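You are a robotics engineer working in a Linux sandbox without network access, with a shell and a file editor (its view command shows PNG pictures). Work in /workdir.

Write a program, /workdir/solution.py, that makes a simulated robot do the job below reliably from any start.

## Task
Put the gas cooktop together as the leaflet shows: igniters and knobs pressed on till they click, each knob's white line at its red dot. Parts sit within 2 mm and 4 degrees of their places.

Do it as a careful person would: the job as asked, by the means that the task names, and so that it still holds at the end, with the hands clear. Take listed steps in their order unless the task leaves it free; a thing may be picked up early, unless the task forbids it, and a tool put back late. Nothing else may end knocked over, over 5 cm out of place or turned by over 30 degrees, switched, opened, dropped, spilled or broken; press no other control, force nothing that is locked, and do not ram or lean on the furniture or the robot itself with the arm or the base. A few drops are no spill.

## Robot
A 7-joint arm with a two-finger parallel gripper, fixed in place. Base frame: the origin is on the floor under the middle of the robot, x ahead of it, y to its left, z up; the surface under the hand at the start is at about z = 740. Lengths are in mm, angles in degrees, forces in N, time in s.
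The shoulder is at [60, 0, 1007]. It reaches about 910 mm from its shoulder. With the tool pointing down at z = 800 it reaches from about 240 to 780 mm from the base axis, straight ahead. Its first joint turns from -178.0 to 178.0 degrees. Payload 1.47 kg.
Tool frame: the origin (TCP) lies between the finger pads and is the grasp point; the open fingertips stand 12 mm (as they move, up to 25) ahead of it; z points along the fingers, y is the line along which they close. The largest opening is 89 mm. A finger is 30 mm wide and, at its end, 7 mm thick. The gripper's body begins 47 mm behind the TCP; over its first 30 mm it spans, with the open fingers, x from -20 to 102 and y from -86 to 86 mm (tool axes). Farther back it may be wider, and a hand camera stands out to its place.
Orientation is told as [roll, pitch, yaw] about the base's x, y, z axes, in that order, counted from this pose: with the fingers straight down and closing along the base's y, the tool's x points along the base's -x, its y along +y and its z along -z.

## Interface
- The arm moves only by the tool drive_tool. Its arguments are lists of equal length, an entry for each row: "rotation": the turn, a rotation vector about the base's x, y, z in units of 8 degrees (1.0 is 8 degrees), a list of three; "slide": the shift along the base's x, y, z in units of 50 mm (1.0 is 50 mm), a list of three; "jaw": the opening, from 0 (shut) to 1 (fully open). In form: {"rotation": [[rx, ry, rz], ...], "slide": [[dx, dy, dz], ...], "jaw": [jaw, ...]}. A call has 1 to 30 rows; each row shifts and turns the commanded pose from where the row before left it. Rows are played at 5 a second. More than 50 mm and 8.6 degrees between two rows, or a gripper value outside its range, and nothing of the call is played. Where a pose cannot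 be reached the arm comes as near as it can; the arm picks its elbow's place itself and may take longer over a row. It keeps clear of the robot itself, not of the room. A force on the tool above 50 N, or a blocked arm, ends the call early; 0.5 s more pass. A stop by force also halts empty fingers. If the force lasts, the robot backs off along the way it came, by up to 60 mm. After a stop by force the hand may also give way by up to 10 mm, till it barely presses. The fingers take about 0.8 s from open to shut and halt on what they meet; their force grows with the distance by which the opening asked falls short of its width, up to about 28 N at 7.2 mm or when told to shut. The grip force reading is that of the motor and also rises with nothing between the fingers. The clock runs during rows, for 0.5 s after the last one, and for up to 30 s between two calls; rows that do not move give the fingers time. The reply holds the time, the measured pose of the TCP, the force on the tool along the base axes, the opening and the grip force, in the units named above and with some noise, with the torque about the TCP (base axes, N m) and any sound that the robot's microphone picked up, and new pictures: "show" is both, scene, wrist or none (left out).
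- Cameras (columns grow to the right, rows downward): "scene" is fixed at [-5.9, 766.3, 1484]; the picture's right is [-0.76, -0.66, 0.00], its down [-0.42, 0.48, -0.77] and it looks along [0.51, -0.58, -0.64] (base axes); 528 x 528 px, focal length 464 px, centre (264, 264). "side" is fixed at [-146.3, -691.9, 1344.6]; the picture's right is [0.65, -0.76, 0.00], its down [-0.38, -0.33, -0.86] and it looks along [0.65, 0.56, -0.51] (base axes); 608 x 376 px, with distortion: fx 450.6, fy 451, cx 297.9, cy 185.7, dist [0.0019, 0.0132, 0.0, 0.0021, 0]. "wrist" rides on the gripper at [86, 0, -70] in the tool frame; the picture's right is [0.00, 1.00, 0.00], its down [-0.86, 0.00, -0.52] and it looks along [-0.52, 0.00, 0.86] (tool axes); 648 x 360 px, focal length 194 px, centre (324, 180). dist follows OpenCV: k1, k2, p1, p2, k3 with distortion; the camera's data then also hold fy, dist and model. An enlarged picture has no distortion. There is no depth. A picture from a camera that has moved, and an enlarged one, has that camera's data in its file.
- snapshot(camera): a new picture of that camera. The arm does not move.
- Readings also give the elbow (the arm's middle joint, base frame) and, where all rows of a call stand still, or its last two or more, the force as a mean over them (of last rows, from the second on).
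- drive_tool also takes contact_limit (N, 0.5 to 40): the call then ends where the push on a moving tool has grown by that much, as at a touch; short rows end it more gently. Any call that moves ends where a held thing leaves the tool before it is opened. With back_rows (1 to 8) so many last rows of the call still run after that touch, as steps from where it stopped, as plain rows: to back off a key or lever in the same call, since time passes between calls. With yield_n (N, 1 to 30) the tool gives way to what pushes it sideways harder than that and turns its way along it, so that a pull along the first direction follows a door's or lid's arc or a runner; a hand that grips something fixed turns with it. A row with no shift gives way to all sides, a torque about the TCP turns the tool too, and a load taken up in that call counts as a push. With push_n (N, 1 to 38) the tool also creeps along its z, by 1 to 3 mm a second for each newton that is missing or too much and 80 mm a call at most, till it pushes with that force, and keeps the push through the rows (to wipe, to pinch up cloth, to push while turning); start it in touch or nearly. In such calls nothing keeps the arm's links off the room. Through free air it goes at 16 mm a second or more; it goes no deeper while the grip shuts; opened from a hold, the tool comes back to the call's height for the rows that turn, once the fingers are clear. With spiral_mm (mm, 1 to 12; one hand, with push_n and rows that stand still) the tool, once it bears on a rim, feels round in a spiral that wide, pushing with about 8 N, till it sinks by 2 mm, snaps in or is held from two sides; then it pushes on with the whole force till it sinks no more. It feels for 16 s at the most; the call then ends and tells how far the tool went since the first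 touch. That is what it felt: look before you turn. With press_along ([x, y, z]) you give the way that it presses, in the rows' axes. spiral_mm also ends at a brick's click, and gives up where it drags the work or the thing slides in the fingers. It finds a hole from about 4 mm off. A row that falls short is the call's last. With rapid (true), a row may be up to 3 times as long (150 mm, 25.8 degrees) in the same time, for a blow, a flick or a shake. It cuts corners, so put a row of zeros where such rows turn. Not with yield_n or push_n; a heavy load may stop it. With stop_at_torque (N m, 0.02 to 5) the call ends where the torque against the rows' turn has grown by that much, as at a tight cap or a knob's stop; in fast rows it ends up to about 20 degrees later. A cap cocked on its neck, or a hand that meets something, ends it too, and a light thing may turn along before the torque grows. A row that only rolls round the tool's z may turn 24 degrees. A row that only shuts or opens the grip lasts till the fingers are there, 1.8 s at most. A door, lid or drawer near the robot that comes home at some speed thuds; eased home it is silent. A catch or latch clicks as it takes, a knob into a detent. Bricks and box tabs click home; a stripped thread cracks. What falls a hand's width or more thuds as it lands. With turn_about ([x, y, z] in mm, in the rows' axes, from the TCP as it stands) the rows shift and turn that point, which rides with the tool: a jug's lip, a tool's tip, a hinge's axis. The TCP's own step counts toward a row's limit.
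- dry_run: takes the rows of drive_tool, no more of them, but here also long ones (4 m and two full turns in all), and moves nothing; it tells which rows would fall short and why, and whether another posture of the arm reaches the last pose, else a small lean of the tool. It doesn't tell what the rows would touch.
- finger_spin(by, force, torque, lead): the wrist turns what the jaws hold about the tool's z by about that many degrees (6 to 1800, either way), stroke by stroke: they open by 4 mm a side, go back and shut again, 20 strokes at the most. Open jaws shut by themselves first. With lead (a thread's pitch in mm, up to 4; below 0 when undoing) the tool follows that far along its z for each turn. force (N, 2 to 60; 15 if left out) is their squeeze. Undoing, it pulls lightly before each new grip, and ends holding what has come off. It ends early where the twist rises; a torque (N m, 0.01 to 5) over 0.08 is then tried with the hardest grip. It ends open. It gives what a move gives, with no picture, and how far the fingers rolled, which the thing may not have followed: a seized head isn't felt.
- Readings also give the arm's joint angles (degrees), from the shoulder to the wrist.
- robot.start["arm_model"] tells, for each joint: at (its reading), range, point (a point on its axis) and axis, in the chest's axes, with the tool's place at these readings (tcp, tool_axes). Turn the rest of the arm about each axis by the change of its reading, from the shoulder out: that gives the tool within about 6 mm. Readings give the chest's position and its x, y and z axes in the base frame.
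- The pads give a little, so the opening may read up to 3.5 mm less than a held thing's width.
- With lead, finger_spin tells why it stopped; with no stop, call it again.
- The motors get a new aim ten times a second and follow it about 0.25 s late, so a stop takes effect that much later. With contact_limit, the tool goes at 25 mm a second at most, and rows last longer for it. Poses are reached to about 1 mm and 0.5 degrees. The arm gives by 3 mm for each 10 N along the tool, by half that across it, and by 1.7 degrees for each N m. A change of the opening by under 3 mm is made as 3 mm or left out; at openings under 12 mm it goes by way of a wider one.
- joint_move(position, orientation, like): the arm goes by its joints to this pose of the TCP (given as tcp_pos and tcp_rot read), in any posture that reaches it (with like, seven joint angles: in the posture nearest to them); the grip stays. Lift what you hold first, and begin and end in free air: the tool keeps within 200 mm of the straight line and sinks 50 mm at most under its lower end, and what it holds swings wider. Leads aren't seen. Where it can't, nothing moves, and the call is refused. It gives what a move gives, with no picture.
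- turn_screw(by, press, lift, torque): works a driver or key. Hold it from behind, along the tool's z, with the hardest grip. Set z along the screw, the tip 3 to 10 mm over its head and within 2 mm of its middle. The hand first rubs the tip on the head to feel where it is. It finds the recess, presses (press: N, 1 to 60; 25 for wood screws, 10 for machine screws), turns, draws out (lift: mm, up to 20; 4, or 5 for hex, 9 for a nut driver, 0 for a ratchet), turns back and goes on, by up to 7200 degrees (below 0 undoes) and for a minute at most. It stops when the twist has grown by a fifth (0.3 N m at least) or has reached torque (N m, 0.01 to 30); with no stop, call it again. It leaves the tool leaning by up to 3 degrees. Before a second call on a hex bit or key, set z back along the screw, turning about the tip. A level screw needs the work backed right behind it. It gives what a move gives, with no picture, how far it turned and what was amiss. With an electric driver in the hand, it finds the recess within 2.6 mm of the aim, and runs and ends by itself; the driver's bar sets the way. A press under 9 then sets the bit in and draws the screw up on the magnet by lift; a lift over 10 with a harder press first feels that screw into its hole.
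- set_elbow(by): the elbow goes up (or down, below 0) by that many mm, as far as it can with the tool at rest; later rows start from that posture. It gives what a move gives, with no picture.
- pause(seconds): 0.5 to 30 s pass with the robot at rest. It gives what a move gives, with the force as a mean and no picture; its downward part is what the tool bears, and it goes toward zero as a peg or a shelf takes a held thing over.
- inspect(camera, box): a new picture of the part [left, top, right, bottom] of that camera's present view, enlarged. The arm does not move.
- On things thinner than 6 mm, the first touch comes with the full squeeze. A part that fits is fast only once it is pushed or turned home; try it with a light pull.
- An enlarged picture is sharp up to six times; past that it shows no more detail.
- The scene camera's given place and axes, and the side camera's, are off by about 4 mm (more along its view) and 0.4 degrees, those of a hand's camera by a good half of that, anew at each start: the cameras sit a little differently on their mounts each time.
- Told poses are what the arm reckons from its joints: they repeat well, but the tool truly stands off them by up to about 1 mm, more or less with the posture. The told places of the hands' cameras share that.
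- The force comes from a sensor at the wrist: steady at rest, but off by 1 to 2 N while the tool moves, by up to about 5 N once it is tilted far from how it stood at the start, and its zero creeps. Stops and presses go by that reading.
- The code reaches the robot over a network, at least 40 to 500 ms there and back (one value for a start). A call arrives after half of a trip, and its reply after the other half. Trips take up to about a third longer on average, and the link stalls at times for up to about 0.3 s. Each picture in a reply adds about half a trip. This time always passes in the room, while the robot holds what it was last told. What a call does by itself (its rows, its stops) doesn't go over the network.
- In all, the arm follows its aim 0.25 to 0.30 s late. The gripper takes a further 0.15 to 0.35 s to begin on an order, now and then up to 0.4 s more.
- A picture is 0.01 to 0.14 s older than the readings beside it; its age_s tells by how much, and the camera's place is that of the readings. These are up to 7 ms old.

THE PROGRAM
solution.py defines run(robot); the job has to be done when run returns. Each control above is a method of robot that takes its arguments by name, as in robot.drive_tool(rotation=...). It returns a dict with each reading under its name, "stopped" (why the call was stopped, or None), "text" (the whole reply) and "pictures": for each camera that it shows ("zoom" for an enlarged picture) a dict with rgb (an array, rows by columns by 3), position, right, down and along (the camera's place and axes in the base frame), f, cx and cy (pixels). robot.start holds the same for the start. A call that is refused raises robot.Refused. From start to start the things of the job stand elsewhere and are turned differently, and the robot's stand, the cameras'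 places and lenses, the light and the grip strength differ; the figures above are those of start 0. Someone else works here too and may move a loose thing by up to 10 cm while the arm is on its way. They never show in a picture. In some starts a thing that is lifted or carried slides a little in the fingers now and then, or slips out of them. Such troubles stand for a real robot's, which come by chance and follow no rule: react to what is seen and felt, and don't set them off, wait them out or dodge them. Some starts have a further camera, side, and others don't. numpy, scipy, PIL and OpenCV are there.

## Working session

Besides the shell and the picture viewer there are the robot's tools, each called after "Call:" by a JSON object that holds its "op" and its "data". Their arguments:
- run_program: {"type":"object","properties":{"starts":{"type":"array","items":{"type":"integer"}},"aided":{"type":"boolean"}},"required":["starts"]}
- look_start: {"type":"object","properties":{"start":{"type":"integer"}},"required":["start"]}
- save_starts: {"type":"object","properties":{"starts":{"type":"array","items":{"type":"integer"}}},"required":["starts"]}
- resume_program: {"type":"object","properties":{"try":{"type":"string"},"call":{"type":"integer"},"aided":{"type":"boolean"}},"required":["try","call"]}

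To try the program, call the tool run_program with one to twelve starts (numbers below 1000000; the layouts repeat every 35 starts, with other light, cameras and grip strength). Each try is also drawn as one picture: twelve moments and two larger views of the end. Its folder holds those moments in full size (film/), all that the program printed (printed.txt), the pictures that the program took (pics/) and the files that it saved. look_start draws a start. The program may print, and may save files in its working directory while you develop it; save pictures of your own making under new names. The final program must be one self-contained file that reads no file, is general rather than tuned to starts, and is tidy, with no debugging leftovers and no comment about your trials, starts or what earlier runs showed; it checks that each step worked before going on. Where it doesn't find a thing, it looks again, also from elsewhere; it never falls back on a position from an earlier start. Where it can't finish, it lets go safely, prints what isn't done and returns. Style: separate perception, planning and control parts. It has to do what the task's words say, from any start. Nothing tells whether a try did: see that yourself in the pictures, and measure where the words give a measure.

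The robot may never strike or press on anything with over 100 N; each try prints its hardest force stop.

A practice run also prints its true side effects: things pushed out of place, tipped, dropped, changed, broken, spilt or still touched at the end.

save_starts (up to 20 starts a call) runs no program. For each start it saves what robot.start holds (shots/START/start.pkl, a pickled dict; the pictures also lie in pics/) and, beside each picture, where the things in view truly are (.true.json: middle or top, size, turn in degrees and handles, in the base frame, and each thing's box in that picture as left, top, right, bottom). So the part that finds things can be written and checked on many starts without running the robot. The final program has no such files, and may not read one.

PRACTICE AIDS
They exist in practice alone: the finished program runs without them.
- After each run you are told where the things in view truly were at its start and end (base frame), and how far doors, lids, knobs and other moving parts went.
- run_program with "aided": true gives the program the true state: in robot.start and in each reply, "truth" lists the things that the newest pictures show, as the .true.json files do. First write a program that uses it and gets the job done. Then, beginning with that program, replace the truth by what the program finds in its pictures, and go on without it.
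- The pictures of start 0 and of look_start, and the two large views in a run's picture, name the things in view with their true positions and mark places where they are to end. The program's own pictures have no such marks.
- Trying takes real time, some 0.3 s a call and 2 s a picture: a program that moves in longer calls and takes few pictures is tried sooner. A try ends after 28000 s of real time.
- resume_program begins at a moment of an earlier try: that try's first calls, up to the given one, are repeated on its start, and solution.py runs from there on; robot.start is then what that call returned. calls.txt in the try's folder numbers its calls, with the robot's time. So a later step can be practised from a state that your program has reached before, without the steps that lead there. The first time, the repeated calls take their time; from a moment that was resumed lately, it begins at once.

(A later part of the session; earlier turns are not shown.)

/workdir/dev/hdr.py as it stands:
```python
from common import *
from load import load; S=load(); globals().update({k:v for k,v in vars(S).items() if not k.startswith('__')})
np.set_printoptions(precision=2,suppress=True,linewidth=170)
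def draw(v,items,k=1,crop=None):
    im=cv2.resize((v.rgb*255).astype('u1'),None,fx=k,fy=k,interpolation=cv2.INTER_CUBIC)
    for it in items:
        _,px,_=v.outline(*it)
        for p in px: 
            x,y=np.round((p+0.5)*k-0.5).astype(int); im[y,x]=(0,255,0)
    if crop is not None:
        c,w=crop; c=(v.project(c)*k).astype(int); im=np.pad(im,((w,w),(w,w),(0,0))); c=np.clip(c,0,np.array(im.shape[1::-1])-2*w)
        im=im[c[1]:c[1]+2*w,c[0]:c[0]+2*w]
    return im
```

```bash
cd /workdir; cat src/46_parts.py src/48_world.py
```

```text
@dataclass(eq=False)
class Thing:
    kind: Kind
    frame: np.ndarray
    match: float = 1.0

    @property
    def body(self):
        return self.kind.shape, self.frame

    @property
    def middle(self):
        return apply(self.frame, self.kind.shape.middle)

    @property
    def lies(self):
        """Whether it is an igniter on its side."""
        return self.kind is IGNITER and is_lying(self.frame)

    @property
    def stands(self):
        """Whether it is an igniter on its plug."""
        return self.kind is IGNITER and lean_of(self.frame) < 45

    @property
    def evidence(self):
        """The length of its edges that was confirmed, less that which was not."""
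        shape = self.kind.shape
        return len(shape.edges(shape.middle + [100, 50, 400])[0]) * shape.step * (self.match - 0.45)

    @property
    def believable(self):
        if self.kind is IGNITER:
            return self.match > (0.66 if self.lies else 0.58)
        return self.match > (0.54 if self.kind in (HOLDER, *CAPS.values()) else 0.62)

    def is_same(self, other):
        return self.kind is other.kind and np.linalg.norm(self.middle - other.middle) < 7

    def overlaps(self, other):
        if np.linalg.norm(self.middle - other.middle) > self.kind.shape.radius + other.kind.shape.radius:
            return False
        if self.is_same(other):
            return True
        small, large = sorted((self, other), key=lambda thing: thing.kind.shape.radius)
        if large.kind is HOLDER and small.stands:
            return False
        if large.kind.rings and abs(small.middle[2] - large.middle[2]) < 15:
            if flat_distance(small.middle, large.middle) < large.kind.rings[0][0]:
                return True
        skin = apply(inverse(large.frame) @ small.frame, small.kind.shape.skin)
        return (large.kind.shape.distance(skin, 2.0) < -0.5).mean() > 0.12


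def lying(middle, plug_heading):
    """The frame of an igniter that lies with the middle of its ceramic at a point."""
    return upright(middle, plug_heading) @ pose((0, 0, 0), turn([0, -90, 0])) @ pose((0, 0, -CERAMIC_MIDDLE))


def is_lying(frame):
    return 45 < lean_of(frame) < 135


def colour_fit(views, kind, frame, in_front=()):
    """1 where a thing shows its colour, 0 where it shows another, and in between where glare hides it."""
    colours = np.concatenate([view.colours(apply(frame, kind.face), in_front) for view in views])
    if len(colours) < len(kind.face) / 4:
        return 0.0
    red, green, blue = np.median(colours, 0) + 0.02
    light, green, blue = max(red, green, blue), green / red, blue / red
    if light > 0.8 and blue > 0.5:
        return {"white": 1.0, "wood": 1.0, "metal": 0.95, "brass": 0.9, "dark": 0.9}.get(kind.colour, 0.0)
    return float({"black": light < 0.5 and blue > 0.62,
                  "dark": light < 0.8 and blue > 0.62,
                  "metal": light > 0.2 and blue > 0.56 and green < 1.2,
                  "white": light > 0.25 and blue > 0.5 and green < 1.2,
                  "brass": blue < 0.52 and green > 0.56,
                  "wood": blue < 0.85 and 0.68 < green < 1,
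                  "red": green < 0.58}[kind.colour])


def rated(views, kind, frame, in_front):
    """A thing in a frame, with how well the pictures bear it out."""
    return Thing(kind, frame, edge_match(views, kind.shape, frame, in_front) * colour_fit(views, kind, frame, in_front))


def share_seen(view, shape, frame, in_front=()):
    edges = shape.edges(apply(inverse(frame), view.eye))[0]
    return len(view.outline(shape, frame, in_front)[0]) / max(1, len(edges))


def turns_to_mark(views, kind, frame):
    """The turns of a frame about its z at which the part's mark stands out, the clearest first."""
    frames = [frame @ upright((0, 0, 0), yaw) for yaw in np.arange(0, 360, 1.5)]
    contrast = np.zeros(len(frames))
    for view in views:
        pixels = [view.project(np.array([apply(f, points) for f in frames])) for points in kind.mark]
        left_in, left_out, right_in, right_out = (sample(view.soft, p).mean(1) for p in pixels)
        contrast += ((left_in - left_out) * (right_in - right_out)).sum(1) * view.shows(np.hstack(pixels)).all(1)
    peaks = (contrast == ndimage.maximum_filter1d(contrast, 15, mode="wrap")) & (contrast >= 0.4 * contrast.max())
    return [frames[i] for i in np.argsort(-contrast)[:60] if peaks[i]][:3] or [frame]


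def best_turned(plan, score_at, yaws, least, apart, count):
    """The places and yaws at which a pattern scores best."""
    scores = np.array([score_at(turn(yaw * UP)) for yaw in yaws])
    return [(plan.places[cell], yaws[scores[(slice(None), *cell)].argmax()])
            for cell in plan.peaks(scores.max(0), least, apart, count)]


def round_guesses(plan, view, kind, floor):
    scores = np.mean([plan.rings(view, radius, floor + height) for radius, height in kind.rings], 0)
    return [pose([*plan.places[cell], floor]) for cell in plan.peaks(scores, 0.3, 8, kind.count + 5)]


def support_guesses(plan, view, kind, floor):
    image, shown = plan.lay(view, view.soft.max(2), floor + 26)
    around = cv2.morphologyEx(image, cv2.MORPH_CLOSE, np.ones((2 * round(8 / plan.step) + 1,) * 2))
    bars = shown * np.clip(4 * (1 - image / (around + 1e-3)), 0, 1)
    found = best_turned(plan, lambda rotation: correlate(bars, plan.kernel(SQUARE @ rotation.T, 1.0).real),
                        np.arange(0, 90, 2.5), 0.4, 30, 3)
    return [upright([*place, floor], yaw) for place, yaw in found]


def holder_guesses(plan, view, kind, floor):
    grain = plan.grain(view, floor + 18.5)
    points, tangents = kind.shape.edges(1000 * UP)
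    found = best_turned(plan, lambda rotation: plan.match(grain, points @ rotation.T, tangents @ rotation.T),
                        np.arange(0, 180, 4.0), 0.35, 20, 3)
    return [upright([*place, floor], yaw) for place, yaw in found]


def igniter_guesses(plan, view, kind, floor):
    white, shown = plan.lay(view, view.soft.min(2), floor + 5)
    shown = ndimage.binary_erosion(shown, iterations=round(6 / plan.step))
    bands = [grid(7, plan.step, (1, 0, 0), (0, 0.3, 0)) + [0, y, 0] for y in (0, -8, 8)]

    def contrast(rotation):
        on, left, right = (correlate(white, plan.kernel(band @ rotation.T, 1.0).real) for band in bands)
        return (on - np.maximum(left, right)) * shown

    found = best_turned(plan, contrast, np.arange(0, 180, 15.0), 0.03, 8, 8)
    return [lying([*place, floor + 4.5], yaw) for place, yaw in found]


def guesses(view, kind, floor, allowed):
    """Rough frames at which a kind of thing may rest on a level floor."""
    pixel = float(view.pixel_size(view.on_plane(view.size / 2, floor)))
    plan = Plan([view], floor, max(pixel, 1.5 if kind in (SUPPORT, HOLDER) else 0.8), allowed)
    guess = {SUPPORT: support_guesses, HOLDER: holder_guesses, IGNITER: igniter_guesses}.get(kind, round_guesses)
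    return guess(plan, view, kind, floor)


def fit_lying_igniter(views, frame, in_front=()):
    middle, plug_heading = apply(frame, (0, 0, CERAMIC_MIDDLE)), heading(-frame[:3, 2])
    tries = [best_shift(views, IGNITER.shape, lying(middle, plug_heading + flip + twist), grid(3.5, 0.5), in_front)
             for flip in (0, 180) for twist in (0, -7, 7, -14, 14)]
    tries.sort(key=lambda f: -edge_match(views, IGNITER.shape, f, in_front))
    fits = [fit(views, IGNITER.shape, f, SLIDE_TURN, (0.8, 0.5, 0.4), in_front, pivot=(0, 0, CERAMIC_MIDDLE))
            for f in tries[:3]]
    return max(fits, key=lambda f: edge_match(views, IGNITER.shape, f, in_front))


def fit_resting(views, kind, frame, in_front=(), turn_known=False):
    """A thing drawn onto the pictures from a rough frame, sliding and turning only as a thing at rest can."""
    if kind is IGNITER and is_lying(frame):
        frame = fit_lying_igniter(views, frame, in_front)
    else:
        if kind.mark and not turn_known:
            frame = turns_to_mark(views, kind, frame)[0]
        frame = best_shift(views, kind.shape, frame, grid(3, 0.6), in_front)
        starts = turns_to_mark(views, kind, frame) if kind.mark else []
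        fits = [fit(views, kind.shape, start, SLIDE_TURN if kind.period else SLIDE, (2, 1.2, 0.8, 0.5), in_front)
                for start in ([frame] if turn_known or not starts else []) + starts]
        frame = max(fits, key=lambda f: edge_match(views, kind.shape, f, in_front) + 0.015 * (f is fits[0]))
    return rated(views, kind, frame, in_front)


def igniters_in_holder(view, holder):
    """The igniters that stand in the holder: an empty hole shows as a dark spot."""
    wood, found = view.colours(apply(holder.frame, HOLDER.face), ()), []
    for hole in HOLES:
        igniter = Thing(IGNITER, holder.frame @ pose(hole - PLUG_LENGTH * UP), 0.7)
        spot = view.colours(apply(holder.frame, hole + annulus(0.5, 2, 0)), ())
        if len(wood) and len(spot) and np.percentile(spot.max(1), 20) > 0.43 * np.median(wood.max(1)):
            found.append(igniter)
    return found


TILTS = [turn(angle * towards(side)) for angle, count in ((0, 1), (13, 6), (26, 10), (39, 12), (52, 12))
         for side in np.arange(count) * 360 / count]


def tilted_guesses(view, kind, point):
    """Rough frames of a round part that may lie aslant, with its middle near a point and about as high."""
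    step = max(float(view.pixel_size(point)), kind.rings[0][0] / 22)
    plan = Plan([view], point[2], step, lambda places: np.linalg.norm(places - point, axis=-1) < 110)
    grain, (points, tangents) = plan.grain(view, point[2]), Wire(kind.rings).outline
    frames, scores = [pose(point, rotation) @ pose(-kind.shape.middle) for rotation in TILTS], []
    for frame in frames:
        here, ahead = (view.on_plane(view.project(apply(frame, p)), point[2]) for p in (points, points + 0.1 * tangents))
        scores.append(plan.match(grain, here - point, ahead - here))
    scores = np.array(scores)
    return [shifted(frames[tilt], np.r_[plan.places[cell] - point[:2], 0])
            for cell in plan.peaks(scores.max(0), 0.25, 5, 5) for tilt in np.argsort(-scores[(slice(None), *cell)])[:3]]


def triangulate(views, shape, middle, frame):
    """A frame guessed in the first of two views, slid along its line of sight and drawn onto both."""
    ray = unit(apply(frame, middle) - views[0].eye)
    frame = best_shift(views[1:], shape, frame, ticks(-25 * ray, 25 * ray, 1))
    return fit(views, shape, frame, ANYWHERE, (4, 3, 2, 1.2), pivot=middle)


def fit_aslant(views, kind, frame, in_front, turn_known=False):
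    """A thing drawn onto two pictures, at whatever height and slant."""
    starts = turns_to_mark(views, kind, frame) if kind.mark and not turn_known else [frame]
    fits = [fit(views, kind.shape, start, ANYWHERE, (2, 1.2, 0.8, 0.5), in_front, pivot=kind.shape.middle)
            for start in starts]
    return max((rated(views, kind, f, in_front) for f in fits), key=lambda thing: thing.match)


def is_at(thing, goal):
    """Whether a thing stands in a frame, as nearly as pictures can tell."""
    off, period = inverse(goal) @ thing.frame, thing.kind.period
    return (np.hypot(*off[:2, 3]) < 2.6 and abs(off[2, 3]) < 2.2 and lean_of(off) < 4
            and (not period or abs(wrap(yaw_of(off), period)) < 3))


def fit_held(view, kind, frame, hand):
    """A held part drawn onto a picture: it may have slid along the pads and tipped between them.

    One picture hardly tells the distance, so that is left as it was unless a change fits clearly better.
    """
    shape, in_front = kind.shape, [(hand, view.tool)]
    across = view.tool[:3, 1]
    sideways = unit(np.cross(across, apply(frame, shape.middle) - view.eye))
    depth = np.cross(sideways, across)
    axes = np.c_[sideways, across, frame[:3, 2] if kind.period else depth]
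    spin = (5,) if (kind.period and kind is not KNOB) or kind is IGNITER else ()
    start = best_shift([view], shape, frame, grid(5, 0.4, sideways, 0.25 * across), in_front)
    found = fit([view], shape, start, (0, 1) + spin, (1.2, 0.8, 0.5, 0.4), in_front, axes, shape.middle)
    steady = Thing(kind, found, edge_match([view], shape, found, in_front))
    if kind is IGNITER:
        #DBG say('  held',f'{steady.match:.2f}',np.round(np.kron(np.eye(2),axes.T)@change_between(frame,steady.frame),1))
        return steady
    tipped = [moved(frame, np.r_[0, 0, 0, angle * across], shape.middle) for angle in (0, -4, 4, -8, 8, -13, 13, -19, 19)]
    starts = sorted((best_shift([view], shape, start, grid(9, 0.75, sideways, depth), in_front) for start in tipped),
                    key=lambda start: -edge_match([view], shape, start, in_front))
    fits = [fit([view], shape, start, (0, 1, 2, 4) + spin, (1.2, 0.8, 0.5, 0.4), in_front, axes, shape.middle)
            for start in starts[:3] + [found]]
    slid = max((Thing(kind, f, edge_match([view], shape, f, in_front)) for f in fits), key=lambda thing: thing.match)
    #DBG say('  held', *[f'{t.match:.2f} {np.round(np.kron(np.eye(2),np.array([np.cross(across,UP),across,UP]))@change_between(frame,t.frame),1)}' for t in (steady,slid)])
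    return slid if slid.match > steady.match + 0.05 else steady


class World:
    """What stands where: the cooktop, the parts that are fitted to it, and the loose things."""

    def __init__(self, cooktop):
        self.cooktop, self.bench = cooktop, cooktop[2, 3] - COOKTOP_HEIGHT
        self.leaflet = cooktop
        self.fitted, self.loose = [], []

    def move_cooktop(self, frame):
        for thing in self.fitted:
            thing.frame = frame @ inverse(self.cooktop) @ thing.frame
        self.cooktop = frame

    def bodies(self, without=None):
        fixed = [(LEAFLET, self.leaflet), (PLATE, self.cooktop), (FITTINGS, self.cooktop)]
        return fixed + [thing.body for thing in self.fitted + self.loose if thing is not without]

    def screens(self, thing):
        """The bodies that may hide some of a thing."""
        near = [other.body for other in self.fitted + self.loose if other is not thing
                and flat_distance(other.middle, thing.middle) < other.kind.shape.radius + thing.kind.shape.radius + 30]
        return [(PLATE, self.cooktop), (FITTINGS, self.cooktop)] + near

    def gaps(self, points, without=None):
        """How far each point is from the nearest other thing, up to 10 mm."""
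        gaps = [shape.distance(apply(inverse(frame), points), 10.0) for shape, frame in self.bodies(without)]
        return np.min(gaps, 0)

    def beyond_plate(self, points):
        """How far points lie outside the plate's outline, seen from above."""
        return (np.abs(apply(inverse(self.cooktop), points))[..., :2] - PLATE_HALF).max(-1)

    def away_from_plate(self, point):
        """The way out from under the nearest edge of the plate, the leaflet's side apart."""
        x, y, _ = apply(inverse(self.cooktop), point)
        way = (-1, 0, 0) if -x - PLATE_HALF[0] > abs(y) - PLATE_HALF[1] else (0, np.sign(y), 0)
        return self.cooktop[:3, :3] @ way

    def floor_under(self, point):
        on_plate = self.beyond_plate(point) < 0 and point[2] > self.cooktop[2, 3] - 10
        return self.cooktop[2, 3] if on_plate else self.bench

    def bench_in_sight(self, view, points):
        """Where neither the cooktop nor the leaflet comes between the camera and the bench."""
        local = apply(inverse(self.leaflet), points)
        at_plate_height = view.on_plane(view.project(points + 8 * UP), self.cooktop[2, 3])
        covered = (self.beyond_plate(points) < -OVERHANG) | (self.beyond_plate(at_plate_height) < -5)
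        behind_leaflet = (local[..., 0] > 140) & (np.abs(local[..., 1]) < 235)
        return ~(covered | behind_leaflet | (local[..., 0] < -BENCH_FRONT))

    def missing(self, kind):
        return kind.count - sum(thing.kind is kind for thing in self.fitted)

    def sightings(self, view, kind, floor, allowed):
        plate = [(PLATE, self.cooktop)]
        frames = [frame for frame in guesses(view, kind, floor, allowed) if colour_fit([view], kind, frame)]
        things = [fit_resting([view], kind, frame, plate) for frame in frames]
        seen = [share_seen(view, *thing.body, plate) for thing in things]
        return [Thing(kind, thing.frame, thing.match * min(1, share + 0.2))
                for thing, share in zip(things, seen) if thing.believable and share > 0.4]

    def on_bench(self, view, kind):
        return self.sightings(view, kind, self.bench, functools.partial(self.bench_in_sight, view))

    def on_plate(self, view, kind):
        return self.sightings(view, kind, self.cooktop[2, 3], lambda points: self.beyond_plate(points) < 0)

    def update(self, views):
        """Bring the loose things on the bench in line with the pictures."""
        plate = [(PLATE, self.cooktop)]
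        found = []
        for thing in self.loose:
            showing = [view for view in views if share_seen(view, *thing.body, plate) > 0.9]
            if self.floor_under(thing.middle) > self.bench or not showing:
                found.append(thing)
            elif not thing.stands:
                again = fit_resting(showing[:1], thing.kind, thing.frame, plate, turn_known=True)
                found += [again] if again.believable else []
        for view, kind in itertools.product(views, filter(self.missing, KINDS)):
            found += self.on_bench(view, kind)
        holders = sorted((thing for thing in found if thing.kind is HOLDER), key=lambda thing: -thing.match)
        if not holders:
            holders = [thing for thing in self.loose if thing.kind is HOLDER]
        found = [thing for thing in found if thing.kind is not HOLDER] + holders[:1]
        if holders and self.missing(IGNITER):
            found += [thing for view in views for thing in igniters_in_holder(view, holders[0])]
        self.loose = []
        for thing in sorted(found, key=lambda thing: -thing.evidence):
            if not any(thing.overlaps(other) for other in self.loose):
                self.loose.append(thing)

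    def could_rest(self, thing):
        """Whether a thing neither floats, nor lies inside another, nor is known already."""
        points = apply(thing.frame, thing.kind.shape.skin)
        if thing.stands:
            points = points[thing.kind.shape.skin[:, 2] > PLUG_LENGTH]
        gaps = np.minimum(self.gaps(points), points[:, 2] - self.bench)
        return gaps.min() < 4 and (gaps < -2.5).mean() < 0.05 and not any(map(thing.is_same, self.fitted + self.loose))

    def levelled(self, views, thing):
        """The thing as lying flat on its floor, unless it fits clearly better as it is."""
        kind, middle = thing.kind, thing.middle
        base = np.r_[middle[:2], self.floor_under(middle)]
        if thing.lies:
            frame = lying(np.r_[apply(thing.frame, CERAMIC_MIDDLE * UP)[:2], base[2] + 4.5], heading(-thing.frame[:3, 2]))
        else:
            frame = upright(thing.frame[:3, 3] if thing.stands else base, yaw_of(thing.frame))
        flat = fit_resting(views, kind, frame, self.screens(thing), turn_known=True)
        return flat if flat.match > thing.match - 0.04 else thing

    def stray_guesses(self, views, kind, point):
        """The likeliest frames of a part that may have come to rest on other things."""
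        outline, middle, frames = Wire(kind.rings) if kind.rings else kind.shape, kind.shape.middle, []
        for pair, floor in itertools.product((views, views[::-1]), self.bench + np.array([4, 22, 44, 60])):
            if kind.rings:
                rough = tilted_guesses(pair[0], kind, np.r_[point[:2], floor + middle[2]])
            else:
                rough = guesses(pair[0], kind, floor, lambda places: np.linalg.norm(places - point, axis=-1) < 120)
            rough = [frame for frame in rough if colour_fit(pair[:1], kind, frame)]
            if kind is IGNITER:
                rough = [fit_lying_igniter(pair[:1], frame) for frame in rough[:4]]
            frames += [triangulate(pair, outline, middle, frame) for frame in rough]
        distinct = []
        for frame in sorted(frames, key=lambda f: -edge_match(views, outline, f)):
            if all(np.linalg.norm(apply(frame, middle) - apply(other, middle)) > 3 or frame[:3, 2] @ other[:3, 2] < 0.995
                   for other in distinct):
                distinct.append(frame)
        return distinct[:10]

    def find_stray(self, views, kind, point, likely):
        """A part that is not yet known and lies near a point, maybe in a likely frame, from two views; or None."""

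        def best_of(frames, turn_known):
            things = [fit_aslant(views, kind, frame, self.screens(Thing(kind, frame)), turn_known) for frame in frames]
            #DBG say('   stray',[(np.round(apply(inverse(self.cooktop),t.middle)).tolist(),round(lean_of(t.frame)),round(t.match,2),bool(self.could_rest(t))) for t in sorted(things,key=lambda t:-t.match)[:3]])
            things = [thing for thing in things if (thing.believable or thing.match > 0.5 and kind is not IGNITER)
                      and self.could_rest(thing)]
            return max(things, key=lambda thing: thing.match, default=None)

        flat = [thing.frame for view in views for thing in self.on_bench(view, kind) + self.on_plate(view, kind)]
        if kind is IGNITER:
            holders = [thing for thing in self.loose if thing.kind is HOLDER]
            flat += [thing.frame for holder in holders for thing in igniters_in_holder(views[0], holder)]
        found = [best_of([likely, *flat], True)]
        if found[0] is None or found[0].match < 0.75:
            found.append(best_of(self.stray_guesses(views, kind, point), False))
        thing = max(filter(None, found), key=lambda thing: thing.match, default=None)
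        return thing and self.levelled(views, thing)
```

```bash
cd /workdir; cat src/52_planning.py
```

```text
@dataclass
class Grip:
    """A way to hold a part."""

    tool: np.ndarray        # the tool's pose in the part's frame
    width: float
    cost: float = 0.0


@dataclass
class Handling:
    """A grip, and where the part is taken and put with it."""

    grip: Grip
    opening: float
    start: np.ndarray
    goal: np.ndarray
    cost: float

    @property
    def tool(self):
        return self.start @ self.grip.tool

    @property
    def back(self):
        """The way by which the hand comes in: along its fingers, unless they lie nearly level."""
        return -self.tool[:3, 2] if lean_of(self.tool) > 128 else UP


def fingertips_at(point, rotation, width):
    return pose(point - fingertip(width) * rotation[:, 2], rotation)


def upright_grips(kind, exact):
    """The grips on a part that stands as it is fitted. A knob taken by its skirt may turn, so that is not exact."""
    if kind is SUPPORT:
        return [Grip(fingertips_at(np.array([0.15 * lean - 46, 0, kind.grip_level - 0.1 * lean]), hand_down(0, lean), 6),
                     6, (lean / 25) ** 2) for lean in (0, 10, 18, 25, 32, 40)]

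    def grips(sides, width, level, lowest, cost):
        for side, lean, offset in itertools.product(sides, (0, 10, 20), (0, -4, 4, -8, 8, -12)):
            height = max(level, lowest + PAD_HALF_WIDTH * math.sin(math.radians(lean)))
            yield Grip(fingertips_at(offset * towards(side) + height * UP, hand_down(side, lean), width), width,
                       cost + (lean / 9) ** 2 + (offset / 5) ** 2)

    every_side = np.arange(0, 360, 7.5)
    if kind is KNOB:
        return [*grips((0, 180), kind.width, kind.grip_level, 15, 0), *grips([] if exact else every_side, 38, 3, 1.5, 3)]
    lowest = 5.5 if kind in BASES.values() else 9 if kind is IGNITER else 1.2
    return list(grips(every_side if kind.period else [0], kind.width, kind.grip_level, lowest, 0))


def lying_grips(edge):
    """The grips from above on a lying igniter: by its sides, by its ends, or askew, so that the pads turn it.

    `edge` is the heading of the plate's edges, counted from that of the igniter's plug.
    """
    frame, grips = lying(4.5 * UP, 0), []
    skin = apply(frame, IGNITER.shape.skin)
    sides = np.r_[np.arange(0, 360, 90), edge + np.arange(0, 360, 15)]
    for side, along, lean in itertools.product(sides, np.linspace(-13.2, 13.2, 13), (0, 8)):
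        across, askew = towards(side + 90), abs(wrap(side, 180))
        low, high = (skin @ across).min(), (skin @ across).max()
        point = along * towards(side) + (low + high) / 2 * across + PAD_HALF_WIDTH * math.sin(math.radians(lean)) * UP
        cost = np.interp(askew, (0, 60, 90), (0, 8, 4)) + (along / 7) ** 2 * (1 + askew / 45) + lean
        grips.append(Grip(inverse(frame) @ fingertips_at(point, hand_down(side, lean), high - low), high - low, cost))
    return grips


def raising_grip():
    """The slanted grip on a lying igniter, with a corner of the pads, that lets a quarter turn stand it up."""
    rotation = hand_down(0, 60)
    corner = np.array([-3.0, 0, 0])
    return Grip(inverse(lying(4.5 * UP, 0)) @ fingertips_at(corner + PAD_HALF_WIDTH * rotation[:, 0], rotation, 9), 9)


def held_frame(thing, grip, tool, opening):
    """A part's frame in that of the tool, once the fingers have centred it and, if it lay askew, turned it."""
    frame, centre = thing.frame, grip.tool[:3, 3] * UP
    if thing.lies:
        centre = CERAMIC_MIDDLE * UP
        if opening < IGNITER.width + 1.5:
            askew = wrap(heading(tool[:3, 1]) + 90 - heading(frame[:3, 2]), 180)
            frame = moved(frame, np.r_[0, 0, 0, askew * UP], centre)
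    frame = inverse(tool) @ frame
    return shifted(frame, apply(frame, centre) * [0, -1, 0])


def alike_frames(kind, frame, yaw):
    """All the frames in which an upright part is the same as in this one; a round part's are counted from a yaw."""
    turns = np.arange(0, 360, kind.period) if kind.period else yaw - yaw_of(frame) + np.arange(0, 360, 10)
    return [frame @ upright((0, 0, 0), angle) for angle in turns]


class Planner:
    """Chooses grips and places. It shuns the poses of the tool at which something went wrong."""

    LEAST_ROOM = 0.9

    def __init__(self, kinematics, world):
        self.kinematics, self.world, self.shunned = kinematics, world, []

    def clearance(self, tool, opening, obstacles, enough):
        """The least distance between the hand and the obstacles. The bench and the plate's top may be touched."""
        skin = apply(tool, hand_shape(round(opening)).skin)
        least = enough if skin[:, 2].min() > self.world.bench - 1 else 0.0
        for shape, back, top in obstacles:
            low = skin[skin[:, 2] < top + (-1 if shape is PLATE else least)]
            if len(low) and least > self.LEAST_ROOM:
                least = min(least, shape.distance(apply(back, low), least).min())
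        return least

    def obstacles(self, frames, without):
        """The bodies near some frames, the nearest first, as (shape, inverse frame, height of the top)."""
        places = np.array([frame[:3, 3] for frame in frames])
        near = []
        for shape, frame in self.world.bodies(without):
            skin = apply(frame, shape.skin)
            distance = np.linalg.norm(skin[::7, None] - np.unique(places.round(), axis=0), axis=-1).min()
            if distance < 200:
                near.append((distance, (shape, inverse(frame), skin[:, 2].max())))
        return [obstacle for _, obstacle in sorted(near, key=lambda found: found[0])]

    def dislike(self, tool):
        changes = [change_between(tool, other) for other in self.shunned]
        return 5 * sum(np.linalg.norm(c[:3]) < 15 and np.linalg.norm(c[3:]) < 25 for c in changes)

    def stand(self, grip, frames, gaps, obstacles):
        """The best of the part's frames for a grip, as (cost, opening, frame); `gaps` are per finger."""
        kinematics, best = self.kinematics, (np.inf, None, None)
        for frame in sorted(frames, key=lambda f: abs(kinematics.roll(f @ grip.tool))):
            tool = frame @ grip.tool
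            roll_cost = (kinematics.roll(tool) / 150) ** 2
            if roll_cost >= best[0]:
                break
            room, opening = self.LEAST_ROOM, None
            for gap in gaps:
                left = self.clearance(tool, grip.width + 2 * gap, obstacles, gap)
                if left <= room:
                    break
                room, opening = left, grip.width + 2 * gap
            cost = roll_cost + self.dislike(tool) + 12 / room - 12 / max(gaps) if opening else np.inf
            if cost < best[0]:
                cost += max(kinematics.strain(tool), kinematics.strain(shifted(tool, 70 * UP)))
            if cost < best[0]:
                best = cost, opening, frame
        return best

    def setting(self, load, opening, frames):
        """The best of some frames in which to set down a part that is already held; or None."""
        return self.stand(Grip(inverse(load.frame), opening), frames, (3,), self.obstacles(frames, None))[2]

    def handling(self, thing, grips, goals):
        """The easiest way to take a thing and put it in one of the goals, or None."""
        best, least = None, np.inf
        starts = [thing.frame] if thing.lies else alike_frames(thing.kind, thing.frame, yaw_of(self.world.cooktop))
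        at_start, at_goal = self.obstacles(starts, thing), self.obstacles(goals, thing)
        for grip in sorted(grips, key=lambda g: g.cost):
            if grip.cost >= least:
                break
            take_cost, opening, start = self.stand(grip, starts, (1.6, 2.5, 4, 6), at_start)
            if grip.cost + take_cost >= least:
                continue
            put_cost, _, goal = self.stand(grip, goals, (3,), at_goal)
            if grip.cost + put_cost + take_cost < least:
                least = grip.cost + put_cost + take_cost
                best = Handling(grip, opening, start, goal, least)
        return best

    def fitting(self, thing, goal):
        """How to bring a part straight to its place, or None."""
        if thing.lies and self.world.floor_under(thing.middle) == self.world.bench:
            return None
        grips = [raising_grip()] if thing.lies else upright_grips(thing.kind, exact=True)
        return self.handling(thing, grips, alike_frames(thing.kind, goal, yaw_of(goal)))

    def parking_places(self, thing):
        """Frames in which a part may be set down clear of all else: an igniter on the plate, others on the bench."""
        world, radius = self.world, thing.kind.shape.radius
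        if thing.kind is IGNITER:
            spots, turns = FREE_SPOTS, [lying(4.5 * UP, side) for side in (-90, 90)]
        else:
            xs, ys = ticks(radius - BENCH_FRONT + 20, 150, 25), ticks(radius - BENCH_HALF, BENCH_HALF - radius, 25)
            spots = [np.array([x, y, -COOKTOP_HEIGHT]) for x in xs for y in ys]
            spots.sort(key=lambda spot: flat_distance(apply(world.cooktop, spot), thing.middle))
            spots = [spot for spot in spots if flat_distance(apply(world.cooktop, spot), thing.middle) > radius + 70
                     and world.beyond_plate(apply(world.cooktop, spot)) > radius + 25]
            turns = [upright((0, 0, 0), yaw) for yaw in ((-90, 90) if thing.kind is KNOB else range(0, 360, 30))]
        disc = annulus(0, radius + 12, 3)
        free = (spot for spot in spots if world.gaps(apply(world.cooktop, spot + disc), thing).min() > 2.5)
        return [world.cooktop @ shifted(frame, spot) for spot in itertools.islice(free, 1) for frame in turns]

    def parking(self, thing):
        """How to bring a part to a free place, where it can be gripped anew; or None."""
        edge = yaw_of(self.world.cooktop) - heading(-thing.frame[:3, 2])
        grips = lying_grips(edge) if thing.lies else upright_grips(thing.kind, exact=False)
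        places = self.parking_places(thing)
        return self.handling(thing, grips, places) if places else None

    def in_the_way(self, thing):
        """The nearest of the loose parts around a thing that can be moved; or None."""
        world = self.world
        others = [other for other in world.loose if other is not thing and other.kind is not HOLDER
                  and flat_distance(other.middle, thing.middle) < other.kind.shape.radius + thing.kind.shape.radius + 50]
        for other in sorted(others, key=lambda other: flat_distance(other.middle, thing.middle) - other.kind.shape.radius):
            if self.parking(other):
                return other
        return None

    def way_out(self, tool, skin, back):
        """Poses that bring the points that ride with the tool out from under the plate's edge."""
        world, points = self.world, apply(tool, skin)
        headroom = world.cooktop[2, 3] - PLATE_THICKNESS - points[:, 2]
        under = (world.beyond_plate(points) < 4) & (headroom > 0)
        if not under.any():
            return []
        raised = shifted(tool, np.clip(headroom[under].min() - 3, 1.5, 20) * back)
        depth = 4 - world.beyond_plate(apply(raised, skin[under])).min()
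        return [raised, shifted(raised, max(depth, 0) * world.away_from_plate(points[under].mean(0)))]


class Room:
    """The free space: within reach, off the leaflet, and over the low things with a margin."""

    CELL, REACH = 5.0, 1200.0

    def __init__(self, kinematics, world, margin):
        self.kinematics, self.to_leaflet = kinematics, inverse(world.leaflet)
        self.corners = [apply(world.cooktop, (x, y, 0)) for x in (-100, -20) for y in (-370, -250, 0, 250, 370)]
        self.heights = np.full((round(2 * self.REACH / self.CELL),) * 2, world.bench + 15)
        points = np.concatenate([apply(frame, shape.skin) for shape, frame in world.bodies() if shape is not LEAFLET])
        np.maximum.at(self.heights, self.cells(points), points[:, 2])
        self.heights = ndimage.grey_dilation(self.heights, size=7) + margin

    def cells(self, points):
        return tuple(np.clip((points[:, :2] + self.REACH) / self.CELL, 0, len(self.heights) - 1).astype(int).T)

    def lift(self, tool, skin):
        """How far the tool must rise, or may sink, for the points that ride with it to be over everything."""
        points = apply(tool, skin)
        return float((self.heights[self.cells(points)] - points[:, 2]).max())

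    def trouble(self, tool, skin):
        """Zero for a pose that the arm reaches, well clear of the leaflet."""
        joints = self.kinematics.joints(tool)
        stretch = 30 if joints is None else max(0.0, 28 - joints[3])
        return stretch + 3 * (15 - LEAFLET.distance(apply(self.to_leaflet @ tool, skin), 15.0).min())


def paced(poses, step):
    """A line of poses cut into rows that start and end gently."""
    changes = [change_between(a, b) for a, b in zip(poses, poses[1:])]
    clock = np.cumsum([0] + [max(np.linalg.norm(c[:3]) / step, np.linalg.norm(c[3:]) / 8, 1e-6) for c in changes])
    if clock[-1] < 0.01:
        return []
    pace = np.convolve(np.ones(math.ceil(clock[-1])), np.ones(3))
    rows = []
    for moment in clock[-1] * np.cumsum(pace) / pace.sum():
        i = min(np.searchsorted(clock, moment, "right"), len(changes)) - 1
        rows.append(moved(poses[i], changes[i] * (moment - clock[i]) / (clock[i + 1] - clock[i])))
    return rows


def plan_track(room, start, goal, skin, via, timing):
    """Poses from over the start to over the goal, no higher than the things on the way make it needful.

    The hand turns between the two shares of the way that `timing` gives. Also tells the track's cost.
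    """
    kinematics = room.kinematics
    sides = [heading(frame[:3, 1]) + 90 for frame in (start, goal)]
    leans = [hand_down(side).T @ frame[:3, :3] for side, frame in zip(sides, (start, goal))]
    swing = (wrap(kinematics.azimuth(goal[:3, 3]) - kinematics.azimuth(start[:3, 3]))
             + kinematics.roll(goal) - kinematics.roll(start))
    tip = turn_between(*leans)
    stations = np.array([start[:3, 3], *via, goal[:3, 3]])
    lengths = np.cumsum([0] + [flat_distance(a, b) + 1e-3 for a, b in zip(stations, stations[1:])])
    count = math.ceil(max(lengths[-1] / 12, (abs(swing) + np.linalg.norm(tip)) / 5 / np.ptp(timing))) + 1
    shares = np.linspace(0, 1, count)
    places = np.c_[np.array([np.interp(shares * lengths[-1], lengths, stations[:, i]) for i in (0, 1)]).T,
                   start[2, 3] + shares * (goal[2, 3] - start[2, 3])]
    poses = [pose(place, hand_down(sides[0] + turned * swing) @ turn(turned * tip) @ leans[0])
             for place, turned in zip(places, np.interp(shares, timing, (0, 1)))]
    needed = ndimage.maximum_filter1d([p[2, 3] + room.lift(p, skin) for p in poses], 5)
    heights = np.maximum((needed - 8 * np.abs(np.arange(count) - np.arange(count)[:, None])).max(1), places[:, 2])
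    nearest = min(flat_distance(place, kinematics.shoulder) for place in places)
    cost = lengths[-1] + 4 * heights.max() + 20 * max(0, 230 - nearest)
    return [shifted(p, (height - p[2, 3]) * UP) for p, height in zip(poses, heights)], cost


def best_track(room, start, goal, skin):
    """The cheapest track that is free of trouble, or else the one with the least."""
    tried = []
    for timing in ((0, 1), (0.4, 1), (0, 0.5)):
        tracks = [plan_track(room, start, goal, skin, via, timing) for via in [[]] + [[c] for c in room.corners]]
        for track, _ in sorted(tracks, key=lambda found: found[1]):
            tried.append((sum(room.trouble(p, skin) for p in track[:0:-3]), track))
            if tried[-1][0] == 0:
                return track
    #DBG say('    troubled route',round(min(t[0] for t in tried),1))
    return min(tried, key=lambda found: found[0])[1]


def plan_route(room, start, goal, skin, step):
    """Legs of rows that go up, across and down; `skin` holds the points of the hand and its load."""
    track = best_track(room, start, goal, skin)
    swing = sum(np.linalg.norm(change_between(a, b)[3:]) for a, b in zip(track, track[1:]))
    cuts = np.linspace(0, len(track) - 1, math.ceil(max(len(track) / 35, swing / 70)) + 1).astype(int)
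    legs = [paced(track[first:last + 1], step) for first, last in zip(cuts, cuts[1:])]
    return [paced([start, track[0]], step / 2) + legs[0], *legs[1:], paced([track[-1], goal], step / 2)]
```

```bash
cd /workdir; cat src/40_view.py src/42_fit.py src/44_cooktop.py
```

```text
# ----------------------------------------------------------------------------
# Perception: pictures, and fitting shapes to the edges in them
# ----------------------------------------------------------------------------

def sample(image, pixels):
    """Bilinear values of an image at an array of (column, row) places."""
    flat = np.asarray(pixels, np.float32).reshape(-1, 2)
    width = 1024
    padded = np.zeros((max(1, -(-len(flat) // width)) * width, 2), np.float32)
    padded[:len(flat)] = flat
    values = cv2.remap(image, padded.reshape(-1, width, 2), None, cv2.INTER_LINEAR)
    return values.reshape(len(padded), -1)[:len(flat)].reshape(np.shape(pixels)[:-1] + image.shape[2:])


def slopes(image):
    return cv2.Scharr(image, cv2.CV_32F, 1, 0) / 32, cv2.Scharr(image, cv2.CV_32F, 0, 1) / 32


def told_camera(picture):
    axes = np.array([picture["right"], picture["down"], picture["along"]], float).T
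    return pose(picture["position"], Rotation.from_matrix(axes).as_matrix())


class View:
    """A picture from the hand's camera. `mount` is the camera's pose in the frame of the tool."""

    EDGE_HALF = 0.015

    def __init__(self, picture, tool, mount):
        self.tool = tool
        self.focal = float(picture["f"])
        self.centre = np.array([picture["cx"], picture["cy"]], float) - 0.5
        self.rgb = np.asarray(picture["rgb"], np.float32) / 255
        self.size = np.array(self.rgb.shape[1::-1])
        self.masked = np.zeros(self.rgb.shape[:2], np.float32)
        self.soft = cv2.GaussianBlur(np.sqrt(self.rgb + 0.02), (0, 0), 0.7)
        self.slopes = slopes(self.soft)
        self.remount(mount)

    def remount(self, mount):
        self.frame = self.tool @ mount
        self.back = inverse(self.frame)
        self.eye = self.frame[:3, 3]

    def project(self, points):
        local = apply(self.back, points)
        return self.centre + self.focal * local[..., :2] / np.maximum(local[..., 2:], 1e-3)

    def pixel_size(self, points):
        return np.abs(apply(self.back, points)[..., 2]) / self.focal

    def on_plane(self, pixels, height):
        rays = np.concatenate([(pixels - self.centre) / self.focal, np.ones(np.shape(pixels)[:-1] + (1,))], -1)
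        rays = rays @ self.frame[:3, :3].T
        return self.eye + rays * ((height - self.eye[2]) / rays[..., 2:])

    def mask(self, shape, frame):
        """Leave out the part of the picture that a near thing covers."""
        for skin in shape.skins:
            points = apply(frame, skin)
            points = points[apply(self.back, points)[:, 2] > 20]
            if len(points) > 2:
                hull = cv2.convexHull(np.round(self.project(points)).astype(np.int32))
                cv2.fillConvexPoly(self.masked, hull, 1)
                cv2.polylines(self.masked, [hull], True, 1, round(self.focal / 40))

    def shows(self, pixels):
        inside = ((pixels > 2) & (pixels < self.size - 3)).all(-1)
        return inside & (sample(self.masked, np.clip(pixels, -9, 9999)) == 0)

    def sees(self, points, in_front):
        """Which points are in the picture, with none of some bodies before them."""
        seen = self.shows(self.project(points))
        for shape, frame in in_front:
            back = inverse(frame)
            seen &= ~shape.hides(apply(back, points), apply(back, self.eye))
        return seen

    def colours(self, points, in_front):
        return sample(self.rgb, self.project(points[self.sees(points, in_front)]))

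    def edge_strength(self, pixels, normals):
        """How much the picture changes across, rather than along, an edge."""
        gx, gy = (sample(slope, pixels) for slope in self.slopes)
        nx, ny = normals[..., :1], normals[..., 1:]
        across = np.linalg.norm(gx * nx + gy * ny, axis=-1)
        along = np.linalg.norm(gy * nx - gx * ny, axis=-1)
        return np.maximum(across - along, 0)

    def edge_score(self, pixels, normals):
        strength = self.edge_strength(pixels, normals)
        return strength ** 2 / (strength ** 2 + self.EDGE_HALF ** 2)

    def crispness(self, pixels, normals):
        """Like edge_score, but a mere shading, which is as strong beside the edge, counts for nothing."""
        offsets = np.array([-3.5, -0.7, 0, 0.7, 3.5])
        strength = self.edge_strength(pixels[:, None] + offsets[:, None] * normals[:, None], normals[:, None])
        crest = np.maximum(strength[:, 1:4].max(1) - strength[:, [0, 4]].min(1), 0)
        return crest ** 2 / (crest ** 2 + (0.8 * self.EDGE_HALF) ** 2)

    def outline(self, shape, frame, in_front=()):
        """A shape's visible edge points (own frame), with their pixels and normals in the picture."""
        points, tangents = shape.edges(apply(inverse(frame), self.eye))
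        seen = self.sees(apply(frame, points), in_front)
        points, tangents = points[seen], tangents[seen]
        pixels = self.project(apply(frame, points))
        along = self.project(apply(frame, points + 0.1 * tangents)) - pixels
        return points, pixels, unit(along @ [[0, 1], [-1, 0]])

    def nearest_edges(self, pixels, normals, reach):
        """For each pixel, the offset along its normal to the likeliest edge, and that edge's weight."""
        offsets = np.arange(-math.ceil(reach) - 1, math.ceil(reach) + 1.01, 0.5)
        strength = self.edge_strength(pixels[:, None] + offsets[:, None] * normals[:, None], normals[:, None])
        strength = ndimage.gaussian_filter1d(strength, 0.8, axis=1)
        before, here, after = strength[:, :-2], strength[:, 1:-1], strength[:, 2:]
        weight = here ** 2 / (here ** 2 + self.EDGE_HALF ** 2) * ((here >= before) & (here > after))
        best = (weight * np.exp(-(offsets[1:-1] / reach) ** 2)).argmax(1)
        pick = np.arange(len(pixels)), best
        bend = before[pick] - 2 * here[pick] + after[pick]
        fine = np.clip(0.25 * (before[pick] - after[pick]) / np.minimum(bend, -1e-9), -0.25, 0.25)
        return offsets[1:-1][best] + fine, weight[pick]


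def robust_step(rows, misses, weights, scale, prior):
    """Reweighted least squares for rows @ step = misses; `prior` holds each unknown near zero."""
    step = np.zeros(rows.shape[1])
    for _ in range(4):
        weight = weights / (1 + ((misses - rows @ step) / scale) ** 2)
        step = np.linalg.solve(rows.T @ (rows * weight[:, None]) + np.diag(prior), rows.T @ (weight * misses))
    return step


SLIDE, SLIDE_TURN, ANYWHERE = (0, 1), (0, 1, 5), (0, 1, 2, 3, 4, 5)


def edge_match(views, shape, frame, in_front=()):
    """The share of a shape's visible edges that the pictures confirm (0 to 1)."""
    scores = []
    for view in views:
        _, pixels, normals = view.outline(shape, frame, in_front)
        scores.append(view.crispness(pixels, normals))
    scores = np.concatenate(scores)
    return float(scores.sum() / (len(scores) + 5))


def best_shift(views, shape, frame, shifts, in_front=()):
    """The frame moved by that one of the shifts at which its edges show best."""
    total = np.zeros(len(shifts))
    for view in views:
        points, _, normals = view.outline(shape, frame, in_front)
        every = max(1, len(points) // 200)
        pixels = view.project(apply(frame, points[::every]) + shifts[:, None])
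        total += (view.edge_score(pixels, normals[::every]) * view.shows(pixels)).sum(1) * every
    return shifted(frame, shifts[total.argmax()])


def fit(views, shape, frame, free=SLIDE, reaches=(1.2, 0.8, 0.5, 0.4), in_front=(), axes=np.eye(3), pivot=(0, 0, 0)):
    """Draw a shape onto the nearest edges. `free` numbers the shifts and turns along `axes` that may change."""
    changes = np.kron(np.eye(2), axes.T)[list(free)]
    for reach in reaches:
        rows, misses, weights = [], [], []
        for view in views:
            points, pixels, normals = view.outline(shape, frame, in_front)
            if len(points) < 6:
                continue
            span = max(1.2, reach / float(np.median(view.pixel_size(apply(frame, points)))))
            offsets, weight = view.nearest_edges(pixels, normals, span)
            nudged = [view.project(apply(moved(frame, 0.01 * change, pivot), points)) for change in changes]
            rows.append(np.stack([((n - pixels) * normals).sum(1) * 100 for n in nudged], 1) / span)
            misses.append(offsets / span)
            weights.append(weight)
        if not rows:
            break
        step = robust_step(*map(np.concatenate, (rows, misses, weights)), 0.35, np.full(len(changes), 0.3))
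        frame = moved(frame, step @ changes, pivot)
    return frame


class Plan:
    """A level grid of the base frame: pictures are laid onto it as if seen from straight above."""

    def __init__(self, views, height, step, allowed=None):
        self.step = step
        self.frame = upright(views[0].eye * [1, 1, 0], yaw_of(views[0].frame))
        corners = [view.on_plane(view.size * [[0, 0], [0, 1], [1, 0], [1, 1]], height) for view in views]
        corners = np.clip(apply(inverse(self.frame), np.concatenate(corners)), -800, 800)
        xs, ys = (np.arange(low, high, step) for low, high in zip(corners.min(0)[:2], corners.max(0)[:2]))
        self.places = apply(self.frame, np.stack(np.meshgrid(xs, ys, [0.0]), -1)[:, :, 0])[..., :2]
        self.allowed = True if allowed is None else allowed(self.points(height))

    def cells(self, offsets):
        """Offsets of the base frame in (columns, rows)."""
        return (offsets @ self.frame[:3, :3])[..., :2] / self.step

    def points(self, height):
        return np.dstack([self.places, np.full(self.places.shape[:2], height)])

    def lay(self, view, image, height):
        """An image of the view as it lies at a height, and where the view shows that plane."""
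        pixels = np.clip(view.project(self.points(height)), -9, 9999)
        return sample(image, pixels), ndimage.binary_erosion(view.shows(pixels), iterations=2)

    def grain(self, view, height):
        """The edges at a height as complex numbers: up to 1 in size, with twice their normal's angle."""
        image, shown = self.lay(view, view.soft, height)
        gx, gy = slopes(image)
        grain = ((gx + 1j * gy) ** 2).sum(-1)
        return shown * grain / (np.abs(grain) + View.EDGE_HALF ** 2)

    def kernel(self, points, values):
        """A pattern of values at points around a middle, as a small image."""
        cells = np.round(self.cells(points)).astype(int)
        half = np.abs(cells).max() + 3
        kernel = np.zeros((2 * half + 1, 2 * half + 1), complex)
        columns, rows = (cells + half).T
        np.add.at(kernel, (rows, columns), values / len(points))
        return ndimage.gaussian_filter(kernel, 0.5)

    def match(self, grain, points, tangents):
        """For each place, how much of a level outline around it shows as an edge (up to 1)."""
        kernel = self.kernel(points, -(unit(self.cells(tangents)) @ [1, 1j]) ** 2)
        return correlate(grain.real, kernel.real) + correlate(grain.imag, kernel.imag)

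    def rings(self, view, radius, height):
        return self.match(self.grain(view, height), *circle_edge(radius, 0, self.step / 3))

    def peaks(self, scores, least, apart, count):
        """The (row, column) of the highest local maxima."""
        size = 2 * round(apart / self.step) + 1
        scores = scores * self.allowed
        cells = np.argwhere((scores >= least) & (scores == ndimage.maximum_filter(scores, size)))
        return [tuple(cell) for cell in cells[np.argsort(-scores[tuple(cells.T)])[:count]]]


def correlate(image, kernel):
    return cv2.filter2D(image.astype(np.float32), -1, kernel.astype(np.float32), borderType=cv2.BORDER_CONSTANT)


def find_cooktop(views, height):
    """The cooktop's frame from the pattern of its cups and posts, and how well that pattern shows."""
    plan = Plan(views, height, 1.5)
    cups, posts = (ndimage.maximum_filter(np.max([plan.rings(view, radius, height + z) for view in views], 0), 3)
                   for radius, z in ((9.3, 3), (15.6, 8)))
    pattern = [(cups, at) for at in CUPS] + [(posts, at) for at in BURNERS.values()]
    middle = np.mean(CUPS, 0)
    best = -1.0, None, None
    for yaw in np.arange(0, 180, 1.0):
        total = np.zeros_like(cups)
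        for scores, at in pattern:
            offset = np.round(plan.cells(turn(yaw * UP) @ (at - middle)))
            total += cv2.warpAffine(scores, np.c_[np.eye(2), -offset], scores.shape[::-1], flags=cv2.INTER_NEAREST)
        if total.max() > best[0]:
            best = total.max(), yaw, plan.places[np.unravel_index(total.argmax(), total.shape)]
    score, yaw, place = best
    frames = [upright([*place, height], yaw + half_turn) @ pose(-middle) for half_turn in (0, 180)]
    frames = [fit(views, FITTINGS, frame, SLIDE_TURN, (3, 2, 1.5)) for frame in frames]
    frame = max(frames, key=lambda f: edge_match(views, FITTINGS, f) + edge_match(views, PLATE, f))
    return frame, float(score) / len(pattern)


def calibrate(views, cooktop, told_mount):
    """The camera's mount and the cooktop's frame, from views that differ by a roll of the wrist.

    Such views tell neither the camera's turn about the tool's z, which is left as told,
    nor its height from that of the cooktop, which must therefore be a felt one.
    """
    sightings = []
    for view in views:
        frame = best_shift([view], FITTINGS, cooktop, grid(7, 0.7))
        frame = fit([view], FITTINGS, frame, (0, 1, 2, 5), (2.5, 2, 1.5, 1))
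        frame = fit([view], FITTINGS, frame, ANYWHERE, (1, 0.7, 0.5, 0.5))
        points, pixels, _ = view.outline(FITTINGS, frame)
        sightings.append((view, points[::10], pixels[::10]))

    def unpack(x):
        return moved(told_mount, x[:6]), moved(cooktop, np.insert(x[6:], 2, 0))

    def misses(x):
        mount, frame = unpack(x)
        found = [x[:3] / 10, x[3:6], x[8:10], 300 * x[5:6]]
        for view, points, pixels in sightings:
            view.remount(mount)
            found.append((view.project(apply(frame, points)) - pixels).ravel())
        return np.concatenate(found)

    solution = optimize.least_squares(misses, np.zeros(11))
    mount, frame = unpack(solution.x)
    return mount, upright(frame[:3, 3], yaw_of(frame)), float(np.sqrt(np.mean(misses(solution.x) ** 2)))


def refit_cooktop(views, cooktop, in_front):
    """The cooktop as near pictures show it, with how well it matches and how many of its edge points show."""
    middle = views[0].on_plane(views[0].size / 2, cooktop[2, 3])
    pivot = apply(inverse(cooktop), middle)
    frame = best_shift(views, FITTINGS, cooktop, grid(5, 0.7), in_front)
    frame = fit(views, FITTINGS, frame, SLIDE_TURN, (2, 1.2), in_front, pivot=pivot)
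    frame = fit(views, FITTINGS, frame, (0, 1, 2, 5), (0.8, 0.6, 0.5), in_front, pivot=pivot)
    shown = sum(len(view.outline(FITTINGS, frame, in_front)[0]) for view in views)
    return frame, edge_match(views, FITTINGS, frame, in_front), shown
```

```bash
cd /workdir; ls runs | tail -12; cat dev/o.sh; cat dev/sh.py; echo; dev/o.sh 023_start1 318 380 220
```

```text
020_start6
020_start9
021_start9
022_start9
023_start1
023_start11
023_start15
023_start16
023_start17
023_start18
023_start2
023_start20
#!/bin/bash
# usage: o.sh run from to [width]
awk -v a=${2:-0} -v b=${3:-99999} '$1>=a && $1<=b' /workdir/runs/$1/out.txt | grep -v -e straighten -e '  push' | sed 's/  */ /g; s/\[ /[/g; s/ \]/]/g; s/-0\.\([] ]\)/0\1/g; s/\([0-9]\)\.\([] ]\)/\1\2/g' | cut -c1-${4:-130}
from hdr import *
import os,sys
KN={k.name:k for k in KINDS}
def shots(run):
    path=f'/workdir/runs/{run}'
    L=pickle.load(open(path+'/shots.pkl','rb'))
    fs=[f for f in sorted(glob.glob(path+'/pics/*.png')) if not os.path.basename(f).startswith('000')]
    fs=fs[len(fs)-len(L):] if len(fs)>=len(L) else fs
    out={}
    for f,d in zip(fs,L):
        d['file']=f; out[d['call']]=d
    return out
def view(d,mask=True):
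    p=loadpic(d['file']); v=View(p,told_camera(p) if abs(d['mount'][0,3])<40 else d['tool'],d['mount'])
    if mask: v.mask(hand_shape(round(d['opening'])),d['tool'])
    return v
def world(d):
    W=World(d['cooktop']); W.fitted=[Thing(KN[n],f) for n,f in d['fitted']]; W.loose=[Thing(KN[n],f,m) for n,f,m in d['loose']]; return W
def overlay(d,after=None,k=1):
    v=view(d,False); items=[]; e=after or d
    if e['cooktop'] is not None:
        items=[b for b in world(e).bodies() if b[0] is not LEAFLET]
    if e['load']: items.append((KN[e['load'][0]].shape,d['tool']@e['load'][1]))
    im=draw(v,items,k); cv2.putText(im,f"{d['call']} {d['tag']}",(4,14),0,0.45,(255,255,0),1); return im
if __name__=='__main__':
    S_=shots(sys.argv[1])
    if len(sys.argv)==2:
        print(' | '.join(f"{c} {d['tag']}" for c,d in S_.items()))
    else:
        cs=list(S_); ims=[]
        for a in sys.argv[2:]:
            raw=a.endswith('r'); nxt=a.endswith('n'); c=int(a.rstrip('rn')); d=S_[c]
            ims.append((view(d).rgb*255).astype('u1') if raw else overlay(d,S_[cs[cs.index(c)+1]] if nxt else None))
        sheet(ims,2,'/tmp/a.png')

319 again 0.88 [0 0.3 0]
322 down False [0 -0.3 0.4]
323 shut 24.3 0.1
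325 shut 22.4 0.1
328 SETBACK knob seal the fingers did not get hold of it
336 cooktop 0.89 645 [1.4 0.4 0.4 0.2]
336 stray [([-182.0, -54.0, -34.0], 1, 0.89, True), ([-182.0, -54.0, -34.0], 1, 0.89, True), ([-202.0, -117.0, -34.0], 0, 0.0, True)]
336 lead knob seal [-202 -116 -39] 250 (array([-182.3, -53.6, -34.4]), 0, 0.88)
336 take knob seal [-182 -54 -34] m 0.88 cost 0.2 open 38 w 26 at [0 0 28] lean 0 roll -1 3
339 again 0.87 [0.5 -0.4 0]
342 down False [-0.2 -0.1 1.5]
343 shut 25.3 3.2
347 held 0.85 [0.3 -0.2 0.3 0 0 0] 0.85 [1.1 -0.1 -0.5 0 -0.5 0]
348 cooktop 0.88 925 [-0.9 0.2 0.2 0]
351 STOP stopped in row 16: the held thing left the tool; the commanded pose is now the measured one
351 SETBACK knob seal it slipped out of the fingers
352 fell at [-59 -195 9] 
358 cooktop 0.91 2004 [-0.1 -0.9 -0.5 -0.1]
358 stray [([-77.0, -158.0, 4.0], 2, 0.94, True), ([-77.0, -158.0, 4.0], 2, 0.94, True), ([60.0, -195.0, 4.0], 2, 0.93, False)]
358 lead knob seal [-60 -195 1] 250 (array([-77 , -157.9, 4.5]), 0, 0.95)
358 take knob seal [-77 -158 4] m 0.95 cost 0.0 open 38 w 26 at [0 0 28] lean 0 roll -30 3
361 again 0.87 [0.2 0.1 0]
364 down False [0.3 -0.4 0.1]
365 shut 25.6 4.7
369 held 0.87 [0.4 -0.1 0.4 0 0 0] 0.87 [1.1 0 -0.3 0 -0.7 0]
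370 cooktop 0.88 900 [0.4 0.9 0.1 0.1]
372 put True [-0.1 -0.1 13.5]
373 rub 1.8 [-1.2 1] -2.2 [0 0.4 0.3]
375 put True [-1.3 0.8 -0.6]
379 check 0.88 [-1.2 0.3 0]
```

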